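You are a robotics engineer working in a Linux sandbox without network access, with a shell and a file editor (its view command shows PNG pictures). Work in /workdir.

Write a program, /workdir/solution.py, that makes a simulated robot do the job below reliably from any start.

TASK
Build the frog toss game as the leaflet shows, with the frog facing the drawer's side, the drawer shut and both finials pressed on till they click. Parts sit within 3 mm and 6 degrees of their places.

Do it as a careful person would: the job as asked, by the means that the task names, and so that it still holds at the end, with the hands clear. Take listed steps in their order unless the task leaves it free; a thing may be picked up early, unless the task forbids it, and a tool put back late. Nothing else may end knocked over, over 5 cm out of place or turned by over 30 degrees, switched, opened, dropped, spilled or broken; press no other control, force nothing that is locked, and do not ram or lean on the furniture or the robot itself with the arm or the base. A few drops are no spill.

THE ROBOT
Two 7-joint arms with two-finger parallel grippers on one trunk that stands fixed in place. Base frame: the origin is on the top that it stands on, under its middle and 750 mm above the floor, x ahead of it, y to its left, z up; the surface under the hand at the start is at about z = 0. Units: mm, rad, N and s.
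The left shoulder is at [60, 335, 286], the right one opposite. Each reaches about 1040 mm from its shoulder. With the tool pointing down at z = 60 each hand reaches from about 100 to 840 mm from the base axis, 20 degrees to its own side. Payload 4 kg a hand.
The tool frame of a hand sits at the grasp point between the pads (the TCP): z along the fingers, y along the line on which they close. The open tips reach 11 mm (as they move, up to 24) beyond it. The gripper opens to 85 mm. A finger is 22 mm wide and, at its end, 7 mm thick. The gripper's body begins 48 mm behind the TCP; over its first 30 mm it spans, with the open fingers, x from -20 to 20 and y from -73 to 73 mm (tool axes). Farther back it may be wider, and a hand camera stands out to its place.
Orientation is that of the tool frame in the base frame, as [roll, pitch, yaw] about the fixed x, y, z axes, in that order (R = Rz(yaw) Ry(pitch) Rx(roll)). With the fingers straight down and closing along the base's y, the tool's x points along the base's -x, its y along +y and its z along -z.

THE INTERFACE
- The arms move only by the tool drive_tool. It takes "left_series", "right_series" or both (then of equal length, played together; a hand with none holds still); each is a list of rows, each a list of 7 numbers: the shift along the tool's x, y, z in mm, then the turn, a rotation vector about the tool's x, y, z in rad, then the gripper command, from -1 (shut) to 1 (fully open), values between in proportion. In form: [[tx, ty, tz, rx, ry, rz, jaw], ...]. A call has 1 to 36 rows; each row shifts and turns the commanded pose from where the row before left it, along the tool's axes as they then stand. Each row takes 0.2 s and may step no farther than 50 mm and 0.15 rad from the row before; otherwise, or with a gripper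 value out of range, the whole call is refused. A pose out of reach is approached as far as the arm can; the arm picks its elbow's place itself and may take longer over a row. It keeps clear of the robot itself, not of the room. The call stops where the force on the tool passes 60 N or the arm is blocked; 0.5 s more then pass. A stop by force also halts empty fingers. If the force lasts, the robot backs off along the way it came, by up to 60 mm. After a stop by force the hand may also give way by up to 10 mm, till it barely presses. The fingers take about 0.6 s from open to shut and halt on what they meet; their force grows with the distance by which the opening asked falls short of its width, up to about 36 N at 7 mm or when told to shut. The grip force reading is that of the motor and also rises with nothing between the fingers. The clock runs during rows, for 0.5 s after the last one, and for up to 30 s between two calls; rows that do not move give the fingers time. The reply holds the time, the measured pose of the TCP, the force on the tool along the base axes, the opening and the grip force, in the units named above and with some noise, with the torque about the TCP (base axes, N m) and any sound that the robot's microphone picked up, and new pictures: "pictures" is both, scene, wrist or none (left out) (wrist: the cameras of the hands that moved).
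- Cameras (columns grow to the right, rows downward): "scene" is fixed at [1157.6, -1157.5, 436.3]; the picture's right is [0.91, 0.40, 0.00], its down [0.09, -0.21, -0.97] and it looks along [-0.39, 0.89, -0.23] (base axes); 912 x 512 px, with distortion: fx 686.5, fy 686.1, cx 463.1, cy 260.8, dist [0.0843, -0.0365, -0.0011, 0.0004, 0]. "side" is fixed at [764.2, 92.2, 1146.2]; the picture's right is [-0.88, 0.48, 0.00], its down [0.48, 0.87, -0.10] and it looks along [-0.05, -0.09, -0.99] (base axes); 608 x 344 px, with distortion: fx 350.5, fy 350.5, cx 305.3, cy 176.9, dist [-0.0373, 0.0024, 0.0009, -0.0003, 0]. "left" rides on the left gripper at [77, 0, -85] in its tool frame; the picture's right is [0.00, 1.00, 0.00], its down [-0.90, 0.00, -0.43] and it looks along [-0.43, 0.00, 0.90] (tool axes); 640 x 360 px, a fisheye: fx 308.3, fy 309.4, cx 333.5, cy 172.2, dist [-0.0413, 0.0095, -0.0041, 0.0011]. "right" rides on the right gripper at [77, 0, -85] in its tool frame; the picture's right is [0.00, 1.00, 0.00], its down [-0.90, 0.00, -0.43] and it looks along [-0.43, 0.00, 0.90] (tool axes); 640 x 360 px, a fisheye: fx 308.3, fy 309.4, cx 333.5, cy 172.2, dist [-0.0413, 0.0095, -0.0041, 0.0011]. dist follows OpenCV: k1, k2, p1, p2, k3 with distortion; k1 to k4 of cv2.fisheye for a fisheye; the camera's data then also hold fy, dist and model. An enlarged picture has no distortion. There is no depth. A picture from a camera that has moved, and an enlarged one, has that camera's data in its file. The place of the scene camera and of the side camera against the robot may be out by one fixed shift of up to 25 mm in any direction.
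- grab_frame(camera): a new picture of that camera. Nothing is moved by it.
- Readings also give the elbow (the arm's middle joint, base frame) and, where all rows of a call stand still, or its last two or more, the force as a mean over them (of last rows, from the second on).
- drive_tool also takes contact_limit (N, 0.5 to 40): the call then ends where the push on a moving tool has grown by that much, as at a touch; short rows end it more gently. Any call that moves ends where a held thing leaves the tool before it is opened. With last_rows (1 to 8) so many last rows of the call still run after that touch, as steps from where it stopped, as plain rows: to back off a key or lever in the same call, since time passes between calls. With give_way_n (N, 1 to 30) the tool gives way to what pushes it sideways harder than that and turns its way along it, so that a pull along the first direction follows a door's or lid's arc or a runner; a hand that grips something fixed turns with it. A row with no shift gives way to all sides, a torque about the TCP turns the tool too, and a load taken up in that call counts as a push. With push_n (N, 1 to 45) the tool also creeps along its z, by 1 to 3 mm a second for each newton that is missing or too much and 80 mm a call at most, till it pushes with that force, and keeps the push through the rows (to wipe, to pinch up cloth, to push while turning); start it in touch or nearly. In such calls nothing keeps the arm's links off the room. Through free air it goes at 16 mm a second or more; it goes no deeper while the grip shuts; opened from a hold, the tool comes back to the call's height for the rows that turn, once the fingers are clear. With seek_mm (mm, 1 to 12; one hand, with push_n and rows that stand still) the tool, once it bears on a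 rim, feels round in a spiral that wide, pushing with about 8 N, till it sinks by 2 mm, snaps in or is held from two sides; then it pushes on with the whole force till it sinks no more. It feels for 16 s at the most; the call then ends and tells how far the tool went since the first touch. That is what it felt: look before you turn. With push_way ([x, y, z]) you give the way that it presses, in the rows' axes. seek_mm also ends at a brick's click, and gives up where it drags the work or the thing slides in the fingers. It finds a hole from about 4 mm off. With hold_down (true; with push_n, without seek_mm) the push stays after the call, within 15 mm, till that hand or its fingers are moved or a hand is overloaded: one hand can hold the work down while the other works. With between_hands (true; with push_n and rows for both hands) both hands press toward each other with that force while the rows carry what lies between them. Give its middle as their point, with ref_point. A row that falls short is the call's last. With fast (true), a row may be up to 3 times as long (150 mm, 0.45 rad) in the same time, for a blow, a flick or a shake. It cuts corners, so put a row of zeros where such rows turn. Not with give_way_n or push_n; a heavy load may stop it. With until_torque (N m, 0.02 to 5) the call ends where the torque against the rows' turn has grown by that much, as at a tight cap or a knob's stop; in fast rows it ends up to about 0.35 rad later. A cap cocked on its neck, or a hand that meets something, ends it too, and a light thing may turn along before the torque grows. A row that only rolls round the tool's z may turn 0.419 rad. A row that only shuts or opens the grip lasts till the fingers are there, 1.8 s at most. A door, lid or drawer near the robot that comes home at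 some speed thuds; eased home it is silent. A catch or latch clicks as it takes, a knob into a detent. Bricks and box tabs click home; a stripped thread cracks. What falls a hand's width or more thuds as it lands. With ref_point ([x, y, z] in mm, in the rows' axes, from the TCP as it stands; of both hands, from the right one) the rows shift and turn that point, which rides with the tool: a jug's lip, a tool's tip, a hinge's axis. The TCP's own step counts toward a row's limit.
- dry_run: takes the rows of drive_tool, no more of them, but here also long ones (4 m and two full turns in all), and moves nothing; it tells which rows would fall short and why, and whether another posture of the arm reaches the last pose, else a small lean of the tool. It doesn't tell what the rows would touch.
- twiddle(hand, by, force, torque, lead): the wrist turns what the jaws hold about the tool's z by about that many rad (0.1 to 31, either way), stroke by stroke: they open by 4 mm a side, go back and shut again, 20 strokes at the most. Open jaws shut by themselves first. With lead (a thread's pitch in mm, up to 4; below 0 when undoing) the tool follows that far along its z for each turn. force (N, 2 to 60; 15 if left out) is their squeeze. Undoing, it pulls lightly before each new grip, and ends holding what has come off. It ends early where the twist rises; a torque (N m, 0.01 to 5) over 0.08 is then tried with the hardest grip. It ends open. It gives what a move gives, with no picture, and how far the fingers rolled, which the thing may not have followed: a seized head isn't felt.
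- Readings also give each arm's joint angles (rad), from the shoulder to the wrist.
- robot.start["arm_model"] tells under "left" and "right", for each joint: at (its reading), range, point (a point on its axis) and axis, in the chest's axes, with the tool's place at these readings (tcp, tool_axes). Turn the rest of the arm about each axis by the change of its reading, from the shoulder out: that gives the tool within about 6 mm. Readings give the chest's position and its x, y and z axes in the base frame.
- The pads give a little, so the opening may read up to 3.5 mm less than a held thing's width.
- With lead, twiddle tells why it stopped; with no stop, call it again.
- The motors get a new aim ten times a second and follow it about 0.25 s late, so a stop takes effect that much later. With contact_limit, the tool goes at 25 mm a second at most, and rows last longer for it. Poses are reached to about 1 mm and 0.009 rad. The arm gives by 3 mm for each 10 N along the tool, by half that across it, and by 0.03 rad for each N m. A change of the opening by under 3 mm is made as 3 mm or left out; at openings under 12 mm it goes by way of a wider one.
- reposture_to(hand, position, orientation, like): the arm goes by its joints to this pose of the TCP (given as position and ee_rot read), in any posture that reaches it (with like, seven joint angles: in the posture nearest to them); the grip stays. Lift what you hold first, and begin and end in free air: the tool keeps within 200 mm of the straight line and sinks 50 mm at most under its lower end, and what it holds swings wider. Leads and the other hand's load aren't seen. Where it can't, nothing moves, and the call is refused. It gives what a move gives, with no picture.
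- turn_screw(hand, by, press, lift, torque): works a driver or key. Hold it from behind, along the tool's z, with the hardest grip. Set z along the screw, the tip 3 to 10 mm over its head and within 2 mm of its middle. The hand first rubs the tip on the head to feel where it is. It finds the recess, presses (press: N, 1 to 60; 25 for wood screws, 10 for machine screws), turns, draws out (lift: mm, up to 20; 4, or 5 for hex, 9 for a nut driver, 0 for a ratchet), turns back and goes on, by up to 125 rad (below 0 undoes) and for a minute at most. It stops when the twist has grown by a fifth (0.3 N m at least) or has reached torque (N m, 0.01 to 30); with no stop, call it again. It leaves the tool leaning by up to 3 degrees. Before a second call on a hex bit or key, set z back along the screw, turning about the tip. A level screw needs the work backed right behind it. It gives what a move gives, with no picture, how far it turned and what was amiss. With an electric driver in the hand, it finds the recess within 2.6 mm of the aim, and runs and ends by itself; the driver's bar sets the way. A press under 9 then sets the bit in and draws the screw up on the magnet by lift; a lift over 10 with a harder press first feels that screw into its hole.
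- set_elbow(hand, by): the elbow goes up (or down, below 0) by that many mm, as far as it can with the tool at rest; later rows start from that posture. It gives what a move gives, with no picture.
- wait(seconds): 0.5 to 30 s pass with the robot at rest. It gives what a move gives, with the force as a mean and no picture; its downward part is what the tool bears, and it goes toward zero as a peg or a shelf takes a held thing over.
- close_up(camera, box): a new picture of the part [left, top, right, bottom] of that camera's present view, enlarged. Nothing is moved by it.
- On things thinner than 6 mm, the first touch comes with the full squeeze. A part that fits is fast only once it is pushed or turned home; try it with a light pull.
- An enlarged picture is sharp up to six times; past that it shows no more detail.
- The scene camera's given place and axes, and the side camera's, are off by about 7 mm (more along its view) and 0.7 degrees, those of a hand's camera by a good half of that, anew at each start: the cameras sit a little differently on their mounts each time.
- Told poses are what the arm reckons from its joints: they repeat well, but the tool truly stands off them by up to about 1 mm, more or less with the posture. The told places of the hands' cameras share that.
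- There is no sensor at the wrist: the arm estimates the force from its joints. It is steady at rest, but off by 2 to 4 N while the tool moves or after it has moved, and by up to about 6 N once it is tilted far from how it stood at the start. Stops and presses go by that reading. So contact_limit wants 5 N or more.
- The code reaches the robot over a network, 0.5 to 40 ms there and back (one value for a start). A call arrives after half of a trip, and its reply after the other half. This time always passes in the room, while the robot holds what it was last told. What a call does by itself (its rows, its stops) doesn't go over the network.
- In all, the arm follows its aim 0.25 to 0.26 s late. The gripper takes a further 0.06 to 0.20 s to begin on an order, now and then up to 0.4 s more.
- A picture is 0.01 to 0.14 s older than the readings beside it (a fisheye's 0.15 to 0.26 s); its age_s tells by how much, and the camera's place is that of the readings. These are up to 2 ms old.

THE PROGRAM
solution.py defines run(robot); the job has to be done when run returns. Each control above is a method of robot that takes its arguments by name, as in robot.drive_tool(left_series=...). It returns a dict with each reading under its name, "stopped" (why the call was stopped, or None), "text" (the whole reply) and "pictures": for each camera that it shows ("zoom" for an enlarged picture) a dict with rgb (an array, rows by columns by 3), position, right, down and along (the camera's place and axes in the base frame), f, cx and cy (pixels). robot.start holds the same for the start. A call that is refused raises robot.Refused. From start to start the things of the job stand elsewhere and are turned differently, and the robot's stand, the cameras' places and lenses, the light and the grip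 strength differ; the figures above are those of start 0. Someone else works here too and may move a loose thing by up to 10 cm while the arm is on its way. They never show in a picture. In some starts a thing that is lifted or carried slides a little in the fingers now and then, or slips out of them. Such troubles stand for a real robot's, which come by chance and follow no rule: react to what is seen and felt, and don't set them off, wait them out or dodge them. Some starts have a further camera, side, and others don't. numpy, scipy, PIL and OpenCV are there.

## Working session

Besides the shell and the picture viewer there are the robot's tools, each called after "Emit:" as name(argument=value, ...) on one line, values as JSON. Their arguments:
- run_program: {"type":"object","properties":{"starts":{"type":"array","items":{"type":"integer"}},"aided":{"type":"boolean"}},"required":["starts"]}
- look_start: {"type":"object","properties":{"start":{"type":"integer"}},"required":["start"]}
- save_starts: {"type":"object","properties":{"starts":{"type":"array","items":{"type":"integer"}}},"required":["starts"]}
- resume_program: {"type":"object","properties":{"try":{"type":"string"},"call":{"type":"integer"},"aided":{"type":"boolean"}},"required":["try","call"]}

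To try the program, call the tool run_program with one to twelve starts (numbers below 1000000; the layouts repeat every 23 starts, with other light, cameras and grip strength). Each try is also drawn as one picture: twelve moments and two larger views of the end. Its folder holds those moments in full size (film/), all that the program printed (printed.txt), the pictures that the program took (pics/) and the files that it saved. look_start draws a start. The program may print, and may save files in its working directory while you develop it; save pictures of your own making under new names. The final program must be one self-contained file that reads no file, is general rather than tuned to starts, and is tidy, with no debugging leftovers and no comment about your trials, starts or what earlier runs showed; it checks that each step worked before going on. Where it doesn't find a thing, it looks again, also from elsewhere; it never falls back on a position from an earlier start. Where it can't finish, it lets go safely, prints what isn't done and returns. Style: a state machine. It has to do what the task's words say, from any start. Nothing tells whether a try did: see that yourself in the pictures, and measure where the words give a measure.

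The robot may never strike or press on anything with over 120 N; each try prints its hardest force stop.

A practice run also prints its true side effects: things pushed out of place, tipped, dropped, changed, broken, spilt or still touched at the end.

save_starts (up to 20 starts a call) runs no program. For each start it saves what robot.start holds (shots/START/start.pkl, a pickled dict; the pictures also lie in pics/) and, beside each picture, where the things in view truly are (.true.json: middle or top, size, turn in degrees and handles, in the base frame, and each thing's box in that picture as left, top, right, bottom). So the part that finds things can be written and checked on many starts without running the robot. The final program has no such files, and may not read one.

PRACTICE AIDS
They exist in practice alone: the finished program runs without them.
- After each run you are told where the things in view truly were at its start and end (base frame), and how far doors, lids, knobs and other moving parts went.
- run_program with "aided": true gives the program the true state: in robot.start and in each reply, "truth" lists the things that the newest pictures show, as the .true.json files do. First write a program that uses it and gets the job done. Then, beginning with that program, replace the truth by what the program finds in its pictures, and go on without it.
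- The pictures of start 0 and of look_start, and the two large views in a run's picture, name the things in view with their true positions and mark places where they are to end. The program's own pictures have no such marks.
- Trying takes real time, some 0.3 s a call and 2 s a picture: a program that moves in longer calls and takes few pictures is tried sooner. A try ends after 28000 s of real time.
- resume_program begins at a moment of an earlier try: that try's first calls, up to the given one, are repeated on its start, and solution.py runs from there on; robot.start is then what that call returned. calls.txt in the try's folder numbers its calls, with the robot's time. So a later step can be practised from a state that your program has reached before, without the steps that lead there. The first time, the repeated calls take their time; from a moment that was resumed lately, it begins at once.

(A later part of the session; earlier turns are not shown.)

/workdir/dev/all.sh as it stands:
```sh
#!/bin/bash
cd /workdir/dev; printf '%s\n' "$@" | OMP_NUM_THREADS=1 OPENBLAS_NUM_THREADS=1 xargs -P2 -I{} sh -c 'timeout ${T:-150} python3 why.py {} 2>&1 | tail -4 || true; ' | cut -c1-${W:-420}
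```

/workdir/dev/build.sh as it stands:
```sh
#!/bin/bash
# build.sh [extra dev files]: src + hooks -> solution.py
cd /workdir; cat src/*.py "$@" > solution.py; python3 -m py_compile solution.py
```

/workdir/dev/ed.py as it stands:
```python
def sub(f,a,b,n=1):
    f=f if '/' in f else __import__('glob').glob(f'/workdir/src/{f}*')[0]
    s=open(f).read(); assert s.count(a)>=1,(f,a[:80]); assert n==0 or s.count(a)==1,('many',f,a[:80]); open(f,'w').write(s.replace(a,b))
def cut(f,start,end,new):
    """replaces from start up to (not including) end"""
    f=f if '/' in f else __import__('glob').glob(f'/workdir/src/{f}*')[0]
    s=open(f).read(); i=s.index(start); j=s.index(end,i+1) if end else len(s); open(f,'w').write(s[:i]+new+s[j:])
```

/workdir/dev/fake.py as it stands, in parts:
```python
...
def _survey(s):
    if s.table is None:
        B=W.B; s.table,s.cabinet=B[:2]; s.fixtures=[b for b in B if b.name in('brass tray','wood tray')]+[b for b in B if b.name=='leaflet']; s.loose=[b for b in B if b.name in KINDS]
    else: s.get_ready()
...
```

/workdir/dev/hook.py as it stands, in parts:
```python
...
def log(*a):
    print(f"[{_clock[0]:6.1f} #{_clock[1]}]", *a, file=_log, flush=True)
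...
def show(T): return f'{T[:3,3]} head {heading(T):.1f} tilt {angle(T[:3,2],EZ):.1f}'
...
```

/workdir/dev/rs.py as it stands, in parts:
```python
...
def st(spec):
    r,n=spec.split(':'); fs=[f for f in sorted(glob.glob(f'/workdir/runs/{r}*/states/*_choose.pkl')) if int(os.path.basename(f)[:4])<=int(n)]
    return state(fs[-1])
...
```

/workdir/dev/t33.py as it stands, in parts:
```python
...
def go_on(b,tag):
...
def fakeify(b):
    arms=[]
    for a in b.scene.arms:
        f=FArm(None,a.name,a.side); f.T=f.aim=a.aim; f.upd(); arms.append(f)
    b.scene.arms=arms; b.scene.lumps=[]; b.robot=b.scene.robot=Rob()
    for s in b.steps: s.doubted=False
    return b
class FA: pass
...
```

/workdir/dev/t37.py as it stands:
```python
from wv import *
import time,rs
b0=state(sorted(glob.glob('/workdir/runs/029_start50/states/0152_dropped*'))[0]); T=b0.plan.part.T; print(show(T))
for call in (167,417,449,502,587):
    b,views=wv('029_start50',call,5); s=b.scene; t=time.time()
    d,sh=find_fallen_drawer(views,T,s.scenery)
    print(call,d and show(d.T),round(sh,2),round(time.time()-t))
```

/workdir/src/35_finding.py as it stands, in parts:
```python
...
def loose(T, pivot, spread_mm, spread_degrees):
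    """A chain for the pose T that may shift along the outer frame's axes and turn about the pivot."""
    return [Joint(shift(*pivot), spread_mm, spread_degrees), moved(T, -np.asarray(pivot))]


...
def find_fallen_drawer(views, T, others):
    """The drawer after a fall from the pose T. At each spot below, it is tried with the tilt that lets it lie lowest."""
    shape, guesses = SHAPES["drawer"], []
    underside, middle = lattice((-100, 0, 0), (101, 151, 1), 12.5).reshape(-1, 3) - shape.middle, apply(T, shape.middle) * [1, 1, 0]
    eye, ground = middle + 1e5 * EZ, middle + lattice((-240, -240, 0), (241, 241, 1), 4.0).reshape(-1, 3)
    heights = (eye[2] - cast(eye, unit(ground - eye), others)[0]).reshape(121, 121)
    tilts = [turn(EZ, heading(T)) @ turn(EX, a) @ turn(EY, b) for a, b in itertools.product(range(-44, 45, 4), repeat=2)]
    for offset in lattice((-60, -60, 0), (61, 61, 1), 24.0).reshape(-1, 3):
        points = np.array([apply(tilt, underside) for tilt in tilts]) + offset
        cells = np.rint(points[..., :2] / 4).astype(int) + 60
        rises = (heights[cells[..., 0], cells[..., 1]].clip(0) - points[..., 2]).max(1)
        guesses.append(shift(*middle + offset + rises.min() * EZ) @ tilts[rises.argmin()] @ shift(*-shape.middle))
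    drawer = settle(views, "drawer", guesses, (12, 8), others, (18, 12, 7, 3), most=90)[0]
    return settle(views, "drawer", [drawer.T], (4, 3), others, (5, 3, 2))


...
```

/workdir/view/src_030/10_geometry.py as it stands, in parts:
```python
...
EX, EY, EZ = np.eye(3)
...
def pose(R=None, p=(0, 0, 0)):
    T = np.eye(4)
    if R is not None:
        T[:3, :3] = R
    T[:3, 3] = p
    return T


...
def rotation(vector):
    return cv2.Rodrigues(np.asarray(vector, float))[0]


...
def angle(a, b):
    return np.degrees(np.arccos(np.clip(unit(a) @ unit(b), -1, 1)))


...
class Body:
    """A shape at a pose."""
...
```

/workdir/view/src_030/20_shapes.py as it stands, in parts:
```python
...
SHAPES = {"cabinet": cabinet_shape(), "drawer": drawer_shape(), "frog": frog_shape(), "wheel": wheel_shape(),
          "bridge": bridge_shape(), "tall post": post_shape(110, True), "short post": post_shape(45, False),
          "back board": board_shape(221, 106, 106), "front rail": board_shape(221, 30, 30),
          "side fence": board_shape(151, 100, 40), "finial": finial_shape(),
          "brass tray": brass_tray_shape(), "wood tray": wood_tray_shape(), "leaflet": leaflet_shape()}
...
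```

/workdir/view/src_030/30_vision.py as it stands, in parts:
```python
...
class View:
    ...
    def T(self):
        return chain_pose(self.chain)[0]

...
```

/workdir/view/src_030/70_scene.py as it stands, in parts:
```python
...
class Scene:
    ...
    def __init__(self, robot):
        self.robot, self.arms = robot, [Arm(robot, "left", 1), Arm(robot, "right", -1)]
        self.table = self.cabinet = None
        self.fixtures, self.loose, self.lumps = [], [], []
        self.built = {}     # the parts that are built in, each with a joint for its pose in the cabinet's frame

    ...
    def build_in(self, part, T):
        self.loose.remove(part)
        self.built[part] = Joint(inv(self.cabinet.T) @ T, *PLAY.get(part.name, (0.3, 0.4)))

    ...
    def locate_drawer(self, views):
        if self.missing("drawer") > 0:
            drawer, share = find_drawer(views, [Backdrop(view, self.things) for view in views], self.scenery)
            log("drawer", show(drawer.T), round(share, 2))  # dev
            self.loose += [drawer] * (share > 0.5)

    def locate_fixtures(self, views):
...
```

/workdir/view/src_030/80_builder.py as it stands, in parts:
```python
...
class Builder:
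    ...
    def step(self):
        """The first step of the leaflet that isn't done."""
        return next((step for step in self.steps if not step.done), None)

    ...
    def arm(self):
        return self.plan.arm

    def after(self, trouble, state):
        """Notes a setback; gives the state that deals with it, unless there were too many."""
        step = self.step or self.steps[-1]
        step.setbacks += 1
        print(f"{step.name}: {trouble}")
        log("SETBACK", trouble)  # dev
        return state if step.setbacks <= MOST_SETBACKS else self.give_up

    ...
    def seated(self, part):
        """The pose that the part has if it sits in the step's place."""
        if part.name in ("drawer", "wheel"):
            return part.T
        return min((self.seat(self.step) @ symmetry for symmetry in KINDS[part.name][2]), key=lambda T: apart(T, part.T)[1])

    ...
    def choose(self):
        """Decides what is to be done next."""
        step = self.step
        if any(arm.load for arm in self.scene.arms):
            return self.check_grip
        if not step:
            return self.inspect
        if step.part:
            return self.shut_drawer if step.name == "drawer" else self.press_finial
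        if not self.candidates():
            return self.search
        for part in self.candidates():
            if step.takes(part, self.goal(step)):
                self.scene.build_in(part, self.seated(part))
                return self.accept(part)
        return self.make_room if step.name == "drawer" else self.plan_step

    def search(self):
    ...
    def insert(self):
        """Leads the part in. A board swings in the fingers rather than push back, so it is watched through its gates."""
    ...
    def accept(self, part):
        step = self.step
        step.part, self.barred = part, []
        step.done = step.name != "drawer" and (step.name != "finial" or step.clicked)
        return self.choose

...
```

```bash
cd /workdir && ls runs/029_start50/states | sed -n '8,20p' | tr '\n' ' '; sed -i 's/eye, ground = middle + 1e5 \* EZ/eye, ground = middle + 2e4 * EZ/' src/35_finding.py; cd dev; sed -i "s#0152_dropped\*#015[02]_*#" t37.py; python3 t37.py
```

```text
0145_carry.pkl 0150_recover.pkl 0487_choose.pkl 0646_finish.pkl [ 538.49 -117.63  137.26] rot [-0.25 -0.1  87.59] head 87.59 tilt 0.25
167 [ 589.24 -169.08  174.33] rot [ 5.69 -8.49 87.7 ] head 88.04 tilt 9.25 0.17 5
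417 [ 484.31 -119.98  204.81] rot [  2.32 -36.18  94.04] head 101.63 tilt 32.18 0.53 3
449 [ 586.01 -162.26  163.96] rot [ 1.61 -6.46 87.29] head 87.51 tilt 6.03 0.2 4
502 [ 527.83 -130.93   49.09] rot [ 15.68 -18.8   87.24] head 88.78 tilt 22.15 0.78 5
587 [ 527.6  -130.86   49.4 ] rot [ 15.6  -18.8   87.25] head 88.81 tilt 22.10 0.78 5
```

```bash
cd /workdir/dev && sed -i "s#s=b.scene; t=#s=b.scene; s.loose=[p for p in s.loose if p.name!='drawer']; t=#" t37.py; python3 t37.py; cat ../src/40_robot.py
```

```text
[ 538.49 -117.63  137.26] rot [-0.25 -0.1  87.59] head 87.59 tilt 0.25
167 [ 527.9  -131.24   49.41] rot [ 15.68 -18.78  87.23] head 88.77 tilt 22.13 0.76 5
417 [ 529.07 -131.33   49.15] rot [ 16.02 -17.94  87.12] head 88.45 tilt 21.76 0.83 4
449 [ 527.32 -131.03   49.01] rot [ 15.55 -18.63  87.13] head 88.64 tilt 21.96 0.78 4
502 [ 527.83 -130.93   49.09] rot [ 15.68 -18.8   87.24] head 88.78 tilt 22.15 0.78 4
587 [ 527.6  -130.86   49.4 ] rot [ 15.6  -18.8   87.25] head 88.81 tilt 22.10 0.78 5


# --------------------------------------------------------------------------------------
# The robot
# --------------------------------------------------------------------------------------

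UPPER_ARM, FOREARM, HAND = 420.8, 314.4, 309.5
DOWN = pose(np.diag([-1.0, 1.0, -1.0]))
OPEN = 85.0
ROW_MM, ROW_DEGREES = 48.0, 8.3
STANDOFF = 70.0     # the hand comes in straight from this far


def finger_tip(width):
    """How far the finger tips reach beyond the tool's centre at this opening."""
    return np.sqrt(57.5 ** 2 - (width / 2 - 5.5) ** 2) - 33


class Gripper:
    """The hand's shape at one opening, with fine and coarse sets of spheres that cover it."""

    def __init__(self, width):
        inner, tip, knuckle = width / 2, finger_tip(width), -66 - 23 * width / OPEN

        def link(side, half_x, *joints):
            return Solid(np.vstack([corners(half_x, span(side, y - r, y + r), (z - r, z + r))
                                    for y, z, r in joints]), DARK)

        pads, links = [], []
        for s in SIDES:
            pads += [box(11, span(s, inner, inner + 7), (tip - 37.5, tip), DARK),
                     box(7.5, span(s, inner + 7, inner + 13.5), (tip - 42, tip - 6.5), DARK)]
            follower, coupler = (inner + 7.5, tip - 43.5, 5), (inner + 25.5, tip - 50, 5.5)
            links += [link(s, 14, follower, coupler), link(s, 14, coupler, (61, knuckle, 6)),
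                      link(s, 14, (61, knuckle, 6), (30, -88, 6)), link(s, 19.5, follower, (13.2, -81, 5))]
        body = [Solid(np.vstack([corners(16, 20, (-52, -48)), corners(20, 43, (-101, -84))]), DARK),
                box((-56, -30), 13, (-122, -84), DARK), lathe([(38, -145), (38, -101)], DARK, sides=10),
                box((-46, 70), 46, (-162, -144), DARK), lathe([(48, -HAND - 45), (48, -162)], WHITE, sides=10)]
        camera = [box((64, 100), 14, (-116, -82), DARK), box((30, 80), 14, (-144, -105), DARK)]
        self.shape, self.seen_from_own_camera = Shape(pads + links + body + camera, 1e3), Shape(pads + links, 1e3)
        self.fine = np.vstack([cover(pads, 4, 0), cover(links, 7, 2), cover(body[:4] + camera, 14, 5), wrist_spheres()])
        self.coarse = np.vstack([cover(pads + links, 24, 0), cover(body[:4] + camera, 30, 3), wrist_spheres()])


def cover(solids, spacing, radius):
    """Spheres (x, y, z, radius) along the edges of some solids."""
    points = [np.linspace(s.points[a], s.points[b], int(np.linalg.norm(s.points[a] - s.points[b]) / spacing) + 2)
              for s in solids for a, b in s.edges[:, :2]]
    points = np.vstack(points)
    points = points[np.unique(np.rint(points / (0.6 * spacing)), axis=0, return_index=True)[1]]
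    return spheres_at(points, radius)


def wrist_spheres():
    return np.array([(0, 0, z, 56.0) for z in (-195, -235, -275, -HAND)])


@functools.lru_cache(maxsize=None)
def gripper(width):
    return Gripper(width)


def shoulder_of(side):
    return np.array([60.0, 330.0 * side, 286.0])


def wrist_of(T):
    return T[..., :3, 3] - HAND * T[..., :3, 2]


def overhead(side, x, y, z, degrees):
    """A pose of the left hand with the fingers straight down, or the right hand's mirror image of it."""
    return moved(turn(EZ, degrees * side) @ DOWN, (x, y * side, z))


def posture(side, T, swivel=-12.0):
    """For tool poses (..., 4, 4): joint angles with the elbow up, the elbow's place, and the
    margin in rad that the joints have left. The upper arm has to lean forward, or the shoulder may turn over."""
    R, shoulder = T[..., :3, :3], shoulder_of(side)
    line = wrist_of(T) - shoulder
    reach, ahead = np.linalg.norm(line, axis=-1), unit(line)
    up = unit(EZ - ahead * ahead[..., 2:])
    bulge = np.cos(np.radians(swivel)) * up + side * np.sin(np.radians(swivel)) * np.cross(up, ahead)
    foot = np.minimum((UPPER_ARM ** 2 - FOREARM ** 2 + reach ** 2) / (2 * reach), UPPER_ARM)[..., None]
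    upper = foot * ahead + np.sqrt(UPPER_ARM ** 2 - foot ** 2) * bulge
    fore, hinge = unit(line - upper), np.cross(bulge, ahead)
    wrist = np.stack([np.cross(hinge, fore), hinge, fore], -2) @ (R * [-1, -1, 1])
    level = unit(np.cross(EZ, upper))
    q = np.stack([-side * np.arctan2(upper[..., 1], upper[..., 0]), np.arccos(upper[..., 2] / UPPER_ARM),
                  side * np.arctan2((np.cross(level, hinge) * unit(upper)).sum(-1), (level * hinge).sum(-1)),
                  np.arccos(np.clip((unit(upper) * fore).sum(-1), -1, 1)),
                  side * np.arctan2(wrist[..., 1, 2], wrist[..., 0, 2]), np.arccos(np.clip(wrist[..., 2, 2], -1, 1)),
                  side * np.arctan2(wrist[..., 2, 1], -wrist[..., 2, 0])], -1)
    forward = np.arccos(ahead[..., 2]) - np.arccos(foot[..., 0] / UPPER_ARM)
    margin = np.min([(722 - reach) / 100, 2.45 - q[..., 3], 2.4 - np.abs(q[..., 4]), q[..., 5] - 0.2, 1.98 - q[..., 5],
                     2.9 - np.abs(q[..., 6]), (upper[..., 2] - 20) / 100, forward - 0.13], axis=0)
    return q, shoulder + upper, margin


def sweep(A, B, shares, whole_turns=0):
    """Tool poses on the straight way from A to B; the tool may roll the long way round."""
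    lean = aligning(A[:3, 2], B[:3, 2])
    left = (lean @ A)[:3, :3].T @ B[:3, :3]
    roll = np.arctan2(left[1, 0], left[0, 0]) + 2 * np.pi * whole_turns
    shares = np.asarray(shares, float)[:, None]
    poses = np.tile(np.eye(4), (len(shares), 1, 1))
    poses[:, :3, :3] = (Rotation.from_rotvec(shares * rotvec(lean)).as_matrix() @ A[:3, :3]
                        @ Rotation.from_rotvec(shares * roll * EZ).as_matrix())
    poses[:, :3, 3] = A[:3, 3] + shares * (B[:3, 3] - A[:3, 3])
    return poses


class Leg:
    """A straight stretch of the tool's way."""

    def __init__(self, A, B, whole_turns=0):
        self.A, self.B, self.whole_turns = A, B, whole_turns
        self.mm = np.linalg.norm(B[:3, 3] - A[:3, 3])
        steps = self.at(np.linspace(0, 1, 9))
        self.degrees = 8 * max(apart(steps[k], steps[k + 1])[1] for k in (0, 4, 7))
        self.rows = max(self.mm / ROW_MM, self.degrees / ROW_DEGREES)

    def at(self, shares):
        return sweep(self.A, self.B, shares, self.whole_turns)

    def samples(self, mm, degrees):
        return self.at(np.linspace(0, 1, int(max(self.mm / mm, self.degrees / degrees)) + 2))

    def steps(self, speed=1.0):
        """The poses at the ends of its rows, slow at both ends."""
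        for count in itertools.count(1):
            k = np.arange(count)
            pace = np.minimum(1, np.minimum(k + 0.8, count - k - 0.4) / 1.7)
            if pace.sum() * speed >= self.rows:
                return list(self.at(np.cumsum(pace) / pace.sum()))


class Arm:
    """One arm: what it was told, what it reads, its camera, and what it holds."""

    def __init__(self, robot, name, side):
        self.robot, self.name, self.side = robot, name, side
        self.read(robot.start)
        self.aim, self.opening = self.T, OPEN
        picture = robot.start["pictures"][name]
        self.lens, self.camera = Lens(picture), inv(self.T) @ told_pose(picture)
        self.mount = Joint(np.eye(4), 4.0, 0.5)
        self.load = self.grip = self.held_width = self.stopped = None
        self.clicked = False

    def read(self, reply):
        reading = lambda key: np.array(reply[f"{self.name}_{key}"], float)
        self.T = pose(Rotation.from_euler("xyz", reading("ee_rot")).as_matrix(), reading("position"))
        self.joints, self.elbow = reading("joint angles"), reading("elbow")
        self.force, self.width = reading("ft_force"), float(reading("gripper_width"))

    @property
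    def gripper(self):
        return gripper(int(round(np.clip(self.width, 0, OPEN))))

    @property
    def eye(self):
        """The camera's pose in the tool's frame."""
        return self.camera @ self.mount.T

    def rows(self, poses):
        jaw, rows = float(np.clip(2 * self.opening / OPEN - 1, -1, 1)), []
        for A, B in zip([self.aim] + poses, poses):
            step = inv(A) @ B
            rows.append([*map(float, step[:3, 3]), *map(float, rotvec(step)), jaw])
        return rows

    def arrived(self, reply, poses):
        """Takes in the reply to rows that were to lead through these poses."""
        self.read(reply)
        mm, degrees = apart(poses[-1], self.T)
        lost = reply["stopped"] or mm > 12 or degrees > 4
        self.aim = self.T if lost else poses[-1]
        if self.load:
            self.load.T = self.T @ self.grip
        return not lost

    def follow(self, poses, **options):
        """Leads the tool through the poses; tells whether it got to the end."""
        for k in range(0, len(poses), 36):
            some = poses[k:k + 36]
            reply = self.robot.drive_tool(**{f"{self.name}_series": self.rows(some)}, **options)
            self.clicked |= "snap" in reply["text"] or "click" in reply["text"]
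            self.stopped = reply["stopped"]
            if not self.arrived(reply, some):
                return False
        return True

    def can_follow(self, legs):
        """Asks the robot whether its joints allow this way."""
        poses = [T for leg in legs for T in leg.steps()]
        if not poses:
            return True
        reply = self.robot.dry_run(**{f"{self.name}_series": self.rows(poses[::-(len(poses) // 36 + 1)][::-1])})
        if "short" in reply["text"]: log("dry", reply["text"][:130])  # dev
        return "short" not in reply["text"]

    def straight(self, goal, speed=1.0, rest=0, **options):
        return self.follow(Leg(self.aim, goal).steps(speed) + [goal] * rest, **options)

    def creep(self, goal, row_mm, limit, rest=0):
        """Goes straight to the goal in short rows, but stops where it meets a push of this many N."""
        return self.follow(list(Leg(self.aim, goal).samples(row_mm, row_mm / 2)[1:]) + [goal] * rest, contact_limit=limit)

    def corrected(self, goal):
        """A goal straight ahead, shifted against the way in which the tool now stands aside from its line."""
        ahead, error = unit(goal[:3, 3] - self.aim[:3, 3]), self.T[:3, 3] - self.aim[:3, 3]
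        return moved(goal, -0.7 * np.clip(error - ahead * (error @ ahead), -1.2, 1.2))

    def press(self, force):
        """Pushes straight down with this many N for two seconds."""
        self.follow([self.aim] * 10, push_n=force, push_way=list(map(float, -self.T[2, :3])))
        self.aim = self.T

    def resettle(self):
        """At rest in free air: lets what the arm reads correct the reckoning of what it was told."""
        mm, degrees = apart(self.aim, self.T)
        log("resettle", self.name, (self.T - self.aim)[:3, 3], round(degrees, 2), "q", self.joints, "elbow", (self.elbow - posture(self.side, self.T)[1]).round())  # dev
        self.aim = between(self.aim, self.T, 0.8 if mm > 1.2 or degrees > 0.5 else 0.2)

    def elbows(self, poses):
        """Where the elbow will be at each of the poses: the arm moves its joints as little as it can, so it swivels."""
        swivels, joints, places = np.arange(-90, 70, 0.1)[:, None], self.joints, []
        for T in poses:
            choices, elbows, _ = posture(self.side, np.broadcast_to(T, (len(swivels), 4, 4)), swivels)
            best = np.argmin((((choices - joints + np.pi) % (2 * np.pi) - np.pi) ** 2).sum(1))
            joints = choices[best]
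            places.append(elbows[best])
        return places

    def raise_elbow(self):
        sunk = posture(self.side, self.T, 0)[1][2] - self.elbow[2]
        if sunk > 10:
            self.read(self.robot.set_elbow(hand=self.name, by=float(sunk)))
            log("elbow raised", self.name, round(sunk), (self.elbow - posture(self.side, self.T, 0)[1]).round(), (self.T - self.aim)[:3, 3])  # dev

    def twisted(self, T):
        """Whether the shoulder has turned over, or a joint is wound round otherwise than the pose T needs."""
        return self.joints[1] < -0.05 or np.abs(self.joints - posture(self.side, T)[0])[3:].max() > 2.5

    def reposture(self, T):
        """Goes to a pose by its joints, into the posture with the elbow up."""
        self.read(self.robot.reposture_to(hand=self.name, position=list(T[:3, 3]), like=list(posture(self.side, T)[0]),
                                          orientation=list(Rotation.from_matrix(T[:3, :3]).as_euler("xyz"))))
        self.aim = self.T

    def set_opening(self, width):
        self.opening = width
        return self.follow([self.aim])

    def shut_on(self, width):
        """Shuts the fingers in small steps, so that they don't jerk a thing of this width. Their tips advance as they
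        shut, so they go only as far as the hardest grip needs; the next move tells them to shut."""
        steps = [*np.arange(min(self.opening, width + 10) - 3.2, max(width - 4, 0), -3.2), max(width - 13, 0)]
        self.opening = 0
        reply = self.robot.drive_tool(**{f"{self.name}_series": [[0] * 6 + [float(2 * w / OPEN - 1)] for w in steps]})
        self.arrived(reply, [self.aim])

    def let_go(self, opening):
        """Opens the fingers and draws them back."""
        self.load = None
        self.set_opening(opening)
        self.creep(self.aim @ shift(z=-25), 5.0, 15)
        self.straight(self.aim @ shift(z=25 - STANDOFF), rest=2)
        self.resettle()

    def view(self, picture, wobble=None, others=()):
        """A view from this hand's camera; the wobble stands for what the arm doesn't know of its pose."""
        tool = self.T
        wobble = wobble or Joint(np.eye(4), 0.5, 0.06)
        view = View(picture, [tool, wobble, self.camera, self.mount],
                    [Body(self.gripper.seen_from_own_camera, tool)] + [Body(a.gripper.shape, a.T) for a in others])
        view.arm, view.tool, view.wobble = self, tool, wobble
        return view

    def zoom(self, point, size):
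        """An enlarged picture of about this many mm round a point, or None if that is out of view."""
        local = apply(inv(self.T @ self.eye), point)
        middle = self.lens.project(local)
        half = np.clip(self.lens.f[0] * np.arctan(size / 2 / np.linalg.norm(local)), 53, self.lens.size[1] / 2 - 1)
        rim = np.array([66, 0])     # the fisheye's corners can't be enlarged
        if not self.lens.inside(middle, rim - half / 2):
            return None
        middle = np.clip(middle, rim + half, self.lens.size - rim - half)
        frame = [int(round(v)) for v in (*(middle - half), *(middle + half))]
        picture = self.robot.close_up(camera=self.name, box=frame)["pictures"]["zoom"]
        if picture["f"] < 250: log("WIDE zoom", frame, picture["f"])  # dev
        return picture
```

```bash
cd /workdir && python3 - <<'E'
import sys; sys.path.insert(0,'dev')
from ed import *
sub('70','''            log("drawer", show(drawer.T), round(share, 2))  # dev
            self.loose += [drawer] * (share > 0.5)
''','''            if share < 0.6 and self.drawer:
                drawer, share = max((drawer, share), find_fallen_drawer(views, self.drawer.T, self.scenery), key=lambda found: found[1])
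            log("drawer", show(drawer.T), round(share, 2))  # dev
            if share > 0.5:
                self.drawer = drawer
                self.loose.append(drawer)
''')
sub('70','self.table = self.cabinet = None','self.table = self.cabinet = self.drawer = None')
sub('80','''        return self.make_room if step.name == "drawer" else self.plan_step
''','''        lies_flat = step.name == "drawer" and angle(scene.drawer.T[:3, 2], EZ) < 8     # if not, it may lean on the cabinet
        return self.make_room if lies_flat else self.plan_step
''')
sub('80','''        step = self.step
        if any(arm.load for arm in self.scene.arms):''','''        scene, step = self.scene, self.step
        if any(arm.load for arm in scene.arms):''')
sub('80','''                self.scene.build_in(part, self.seated(part))
                return self.accept(part)''','''                scene.build_in(part, self.seated(part))
                return self.accept(part)''')
E
sed -i "s/s.loose=\[b for b in B if b.name in KINDS\]/s.loose=[b for b in B if b.name in KINDS]; s.drawer=[b for b in B if b.name=='drawer'][0]/" dev/fake.py
cd dev; cat > t38.py <<'E'
from t33 import *
real=dv.__dict__['Arm']; dv.__dict__['Arm']=FA
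b=rs.st('029_start50:487'); dv.__dict__['Arm']=real; b=fakeify(b); s=b.scene
s.drawer=Body(SHAPES['drawer'],pose(rotation(np.radians([15.68,-18.8,87.24])),(527.8,-130.9,49.1)),'drawer'); s.loose.append(s.drawer)
go_on(b,'drawer')
E
V=1 python3 t38.py | cut -c1-200 | tail -22; cat ../src/50_space.py
```

```text
    STATE <lambda> drawer
    STATE choose drawer
    STATE plan_step drawer
    plan ('right', 'drawer', array([ 0, 28, 24]), np.int64(70), 85, 85, 'lean', 22, 0) 0.63 56 1
    STATE approach drawer
    STATE grasp drawer
    STATE lift drawer
    STATE check_grip drawer
    STATE carry drawer
    watch [-0.13 -0.73 -0.67] [-0. -1.  0.]
    STATE line_up drawer
    STATE insert drawer
    STATE release drawer
    STATE choose drawer
    STATE shut_drawer drawer
    shut [-2.5   0.01 -0.  ] [0. 0. 0.]
    STATE choose frog
== drawer drawer DONE ['carry'] cpu 6 [] 


# --------------------------------------------------------------------------------------
# Free space: clear ways for a hand, and places from which its camera sees a thing
# --------------------------------------------------------------------------------------

def spheres_at(points, radius=0.0):
    return np.c_[points, np.full(len(points), float(radius))]


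def spread(poses, spheres):
    """The spheres (x, y, z, radius) of a frame at each of its poses, in one list."""
    poses = np.asarray(poses).reshape(-1, 4, 4)
    centres = np.einsum("kij,nj->kni", poses[:, :3, :3], spheres[:, :3]) + poses[:, None, :3, 3]
    return np.c_[centres.reshape(-1, 3), np.tile(spheres[:, 3], len(poses))]


def gaps(spheres, bodies, enough, table=True):
    """How far each sphere is from the bodies and the table, up to enough."""
    centres, radii = spheres[:, :3], spheres[:, 3]
    result = np.minimum(centres[:, 2] - radii, enough) if table else np.full(len(spheres), float(enough))
    for body in bodies:
        local, shape = apply(inv(body.T), centres), body.shape
        near = np.flatnonzero(np.maximum(shape.low - local, local - shape.high).max(1) < radii + enough)
        if len(near):
            distance = shape.clearance(local[near], radii[near].max() + enough)
            result[near] = np.minimum(result[near], distance - radii[near])
    return result


def limb_spheres(side, elbow, T):
    """Spheres along the forearm and the upper arm. The forearm gets more room, as it swings wider with the elbow."""
    return np.vstack([spheres_at(np.linspace(wrist_of(T), elbow, 6).reshape(-1, 3), 60),
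                      spheres_at(np.linspace(elbow, np.broadcast_to(shoulder_of(side), elbow.shape), 11)[1:-1].reshape(-1, 3), 26)])


class Space:
    """What one arm has to keep clear of: the table, the things on it and the other arm.
    The sag is by how much its load may slide down in the fingers on the way."""

    def __init__(self, arm, other, bodies, sag=0.0):
        self.arm = arm
        self.bodies = [b for b in bodies if b is not arm.load]
        self.other_hand = [Body(other.gripper.shape, other.T)] + ([other.load] if other.load else [])
        self.other_limb = limb_spheres(other.side, other.elbow, other.T)
        self.spheres = arm.gripper.coarse
        if arm.load:
            grips = [moved(arm.grip, -mm * arm.T[2, :3]) for mm in {0.0, sag}]
            self.spheres = np.vstack([self.spheres, spread(grips, cover(arm.load.shape.solids, 14, 0))])
        self.least = np.minimum((-0.12, 150, 20, 30), self.leeway(arm.aim[None]) - (0.02, 4, 2, 2))

    def leeway(self, poses):
        """The margin of the joints, and the gaps from arm to arm, from arm to things and to the other hand."""
        _, elbows, slack = posture(self.arm.side, poses)
        spheres, limb = spread(poses, self.spheres), limb_spheres(self.arm.side, elbows, poses)
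        large = np.vstack([spheres[spheres[:, 3] > 30], limb])
        return np.array([slack.min(), np.linalg.norm(large[:, None, :3] - self.other_limb[None, :, :3], axis=-1).min(),
                         gaps(limb, self.bodies, 25).min(), gaps(np.vstack([spheres, limb]), self.other_hand, 35, table=False).min()])

    def clear(self, poses, margins):
        """Whether the hand and its load keep these margins at these poses, and the arm can take them."""
        poses = np.asarray(poses).reshape(-1, 4, 4)
        joints, _, slack = posture(self.arm.side, poses)
        if slack.min() < self.least[0] or np.abs(np.diff(joints[:, 4:], axis=0)).max(initial=0) > 1.0:
            return False
        wanted = np.repeat(np.broadcast_to(margins, len(poses)), len(self.spheres))
        return (gaps(spread(poses, self.spheres), self.bodies, wanted.max() + 1) >= wanted).all() and (self.leeway(poses) > self.least).all()

    def elbow_room(self, poses):
        """Through how many of the poses the arm gets before its elbow sinks too near to something."""
        side = self.arm.side
        for count, (T, elbow) in enumerate(zip(poses, self.arm.elbows(poses))):
            sunk, raised = (gaps(limb_spheres(side, place, T), self.bodies, 50).min() for place in (elbow, posture(side, T, 0)[1]))
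            if sunk < raised - 4:
                return count
        return len(poses)

    def raised(self, T, height):
        """The pose at another height, as far nearer to the shoulder or farther from it as the arm needs."""
        T = moved(T, (height - T[2, 3]) * EZ)
        line = wrist_of(T) - shoulder_of(self.arm.side)
        level = np.hypot(line[0], line[1])
        nearest = 50 + np.sqrt(max(FOREARM ** 2 - (UPPER_ARM - line[2]) ** 2, 0))
        farthest = np.sqrt(max(705 ** 2 - line[2] ** 2, 1)) - 0.5 * max(line[2] - 330, 0)
        return moved(T, (np.clip(level, nearest, farthest) - level) * unit(line * [1, 1, 0]))

    def leg(self, A, B):
        """The straight leg from A to B that keeps the wrist within its range."""
        roll = posture(self.arm.side, np.array([A, B]))[0][:, 6]
        short = Leg(A, B)
        steps = posture(self.arm.side, short.samples(60, 30))[0][:, 6]
        wraps = round((np.unwrap(steps)[-1] - roll[1]) / (2 * np.pi))
        return Leg(A, B, -self.arm.side * wraps) if wraps else short

    def route(self, goal, margins=(22,)):
        """The legs of a clear way to the goal that keeps the first of these margins that can be kept, or None."""
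        start = self.arm.aim
        level = max(start[2, 3], goal[2, 3])
        ways = [[]]
        for height in level + np.array([0, 45, 90, 140, 200, 260]):
            if height < 430:
                up, over = self.raised(start, height), self.raised(goal, height)
                ways += [[over], [up], [up, over]]
        high, back = max(level, 330), start @ shift(z=-90)
        ways += [[self.raised(start, high), overhead(self.arm.side, x, y, 360, 120), self.raised(goal, high)] for x, y in ((470, 300), (480, 60))]
        ways += [[back, self.raised(back, high), self.raised(goal, high)]]
        for margin, stops in itertools.product(margins, ways):
            stops = [start] + stops + [goal]
            legs = [self.leg(A, B) for A, B in zip(stops, stops[1:]) if max(apart(A, B)) > 0.01]
            if all(self.leg_is_clear(leg, start, goal, margin) for leg in legs) and self.arm.can_follow(legs):
                return legs
        return None

    def leg_is_clear(self, leg, start, goal, margin):
        poses = leg.samples(max(margin, 8), 9)
        from_end = np.min([np.linalg.norm(poses[:, :3, 3] - T[:3, 3], axis=1)
                           + 60 * np.linalg.norm(poses[:, :3, :3] - T[:3, :3], axis=(1, 2)) for T in (start, goal)], axis=0)
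        return self.clear(poses, np.clip(0.3 * from_end - 3, -3, margin))

    def vantages(self, point, distances, elevations, near=None):
        """Tool poses whose camera looks at the point, with their lines of sight and a cost in seconds."""
        arm, near = self.arm, self.arm.aim if near is None else near
        azimuth, elevation, distance, yaw = (g.ravel() for g in np.meshgrid(
            np.radians(np.arange(0, 360, 20)), np.radians(elevations), distances, np.arange(0, 360, 24)))
        sight = -np.c_[np.cos(azimuth) * np.cos(elevation), np.sin(azimuth) * np.cos(elevation), np.sin(elevation)]
        level = Rotation.from_euler("z", yaw + heading(near), degrees=True).as_matrix() @ DOWN[:3, :3]
        local = np.einsum("kji,kj->ki", level, sight)
        forward = np.clip(np.arctan2(-local[:, 0], local[:, 2]), *np.radians([8, 21]))
        aside = np.clip(np.arcsin(local[:, 1]), *np.radians([-32, 32]))
        usable = np.c_[-np.sin(forward) * np.cos(aside), np.sin(aside), np.cos(forward) * np.cos(aside)]
        axis = np.cross(usable, local)
        lean = np.arcsin(np.linalg.norm(axis, axis=1))
        poses = np.tile(np.eye(4), (len(sight), 1, 1))
        poses[:, :3, :3] = level @ Rotation.from_rotvec(unit(axis) * lean[:, None]).as_matrix()
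        poses[:, :3, 3] = point - sight * distance[:, None] - poses[:, :3, :3] @ arm.camera[:3, 3]
        joints, _, slack = posture(arm.side, poses)
        roll = np.abs(joints[:, 6] - posture(arm.side, near)[0][6]) + np.linalg.norm(poses[:, :3, 2] - near[:3, 2], axis=1) / 2
        seconds = np.maximum(np.linalg.norm(poses[:, :3, 3] - near[:3, 3], axis=1) / 230, roll / 0.7)
        keep = (slack > 0.05) & (lean < np.radians(48)) & ((usable * local).sum(1) > 0)
        crossing = np.maximum(60 - arm.side * wrist_of(poses)[:, 1], 0) / 60
        return poses[keep], sight[keep], (seconds + lean + crossing)[keep]

    def seen_share(self, T, points, hidden_by):
        """The share of the points that the camera sees with the tool at T."""
        origin = (T @ self.arm.camera)[:3, 3]
        distance = cast(origin, unit(points - origin), hidden_by + self.other_hand)[0]
        return np.mean(distance > np.linalg.norm(points - origin, axis=1) - 3)
```

```bash
cd /workdir && python3 - <<'E'
import sys; sys.path.insert(0,'dev')
from ed import *
sub('70','''                drawer, share = max((drawer, share), find_fallen_drawer(views, self.drawer.T, self.scenery), key=lambda found: found[1])
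''','''                drawer, share = find_fallen_drawer(views, self.drawer.T, self.scenery)
''')
sub('70','''            if share > 0.5:
                self.drawer = drawer''','''            if share > (0.6 if self.drawer else 0.5):
                self.drawer = drawer''')
E
sed -i 's/^DROP_ONLY = .*/DROP_ONLY = ("drawer", "back board", "front rail", "side fence")/' dev/drop.py
dev/build.sh dev/hook.py && T=280 dev/all.sh 3 9 && dev/build.sh dev/hook.py dev/drop.py
```

```text
== 3: cab [597.  57.],-14 -> [490.  70.],-10 rows 3252 dry 77 cpu 47 rests ['short post'] nowatch 0 ['plan_step/short post 14s']
      The game is built. x1 | raise x3
== 9: cab [599.  51.],-13 -> [500.  80.],10 rows 3678 dry 94 cpu 85 rests ['drawer', 'frog', 'bridge', 'bridge', 'bridge'] nowatch 0 ['plan_step/bridge 15s', 'plan_step/finial 13s']
      The game is built. x1
```

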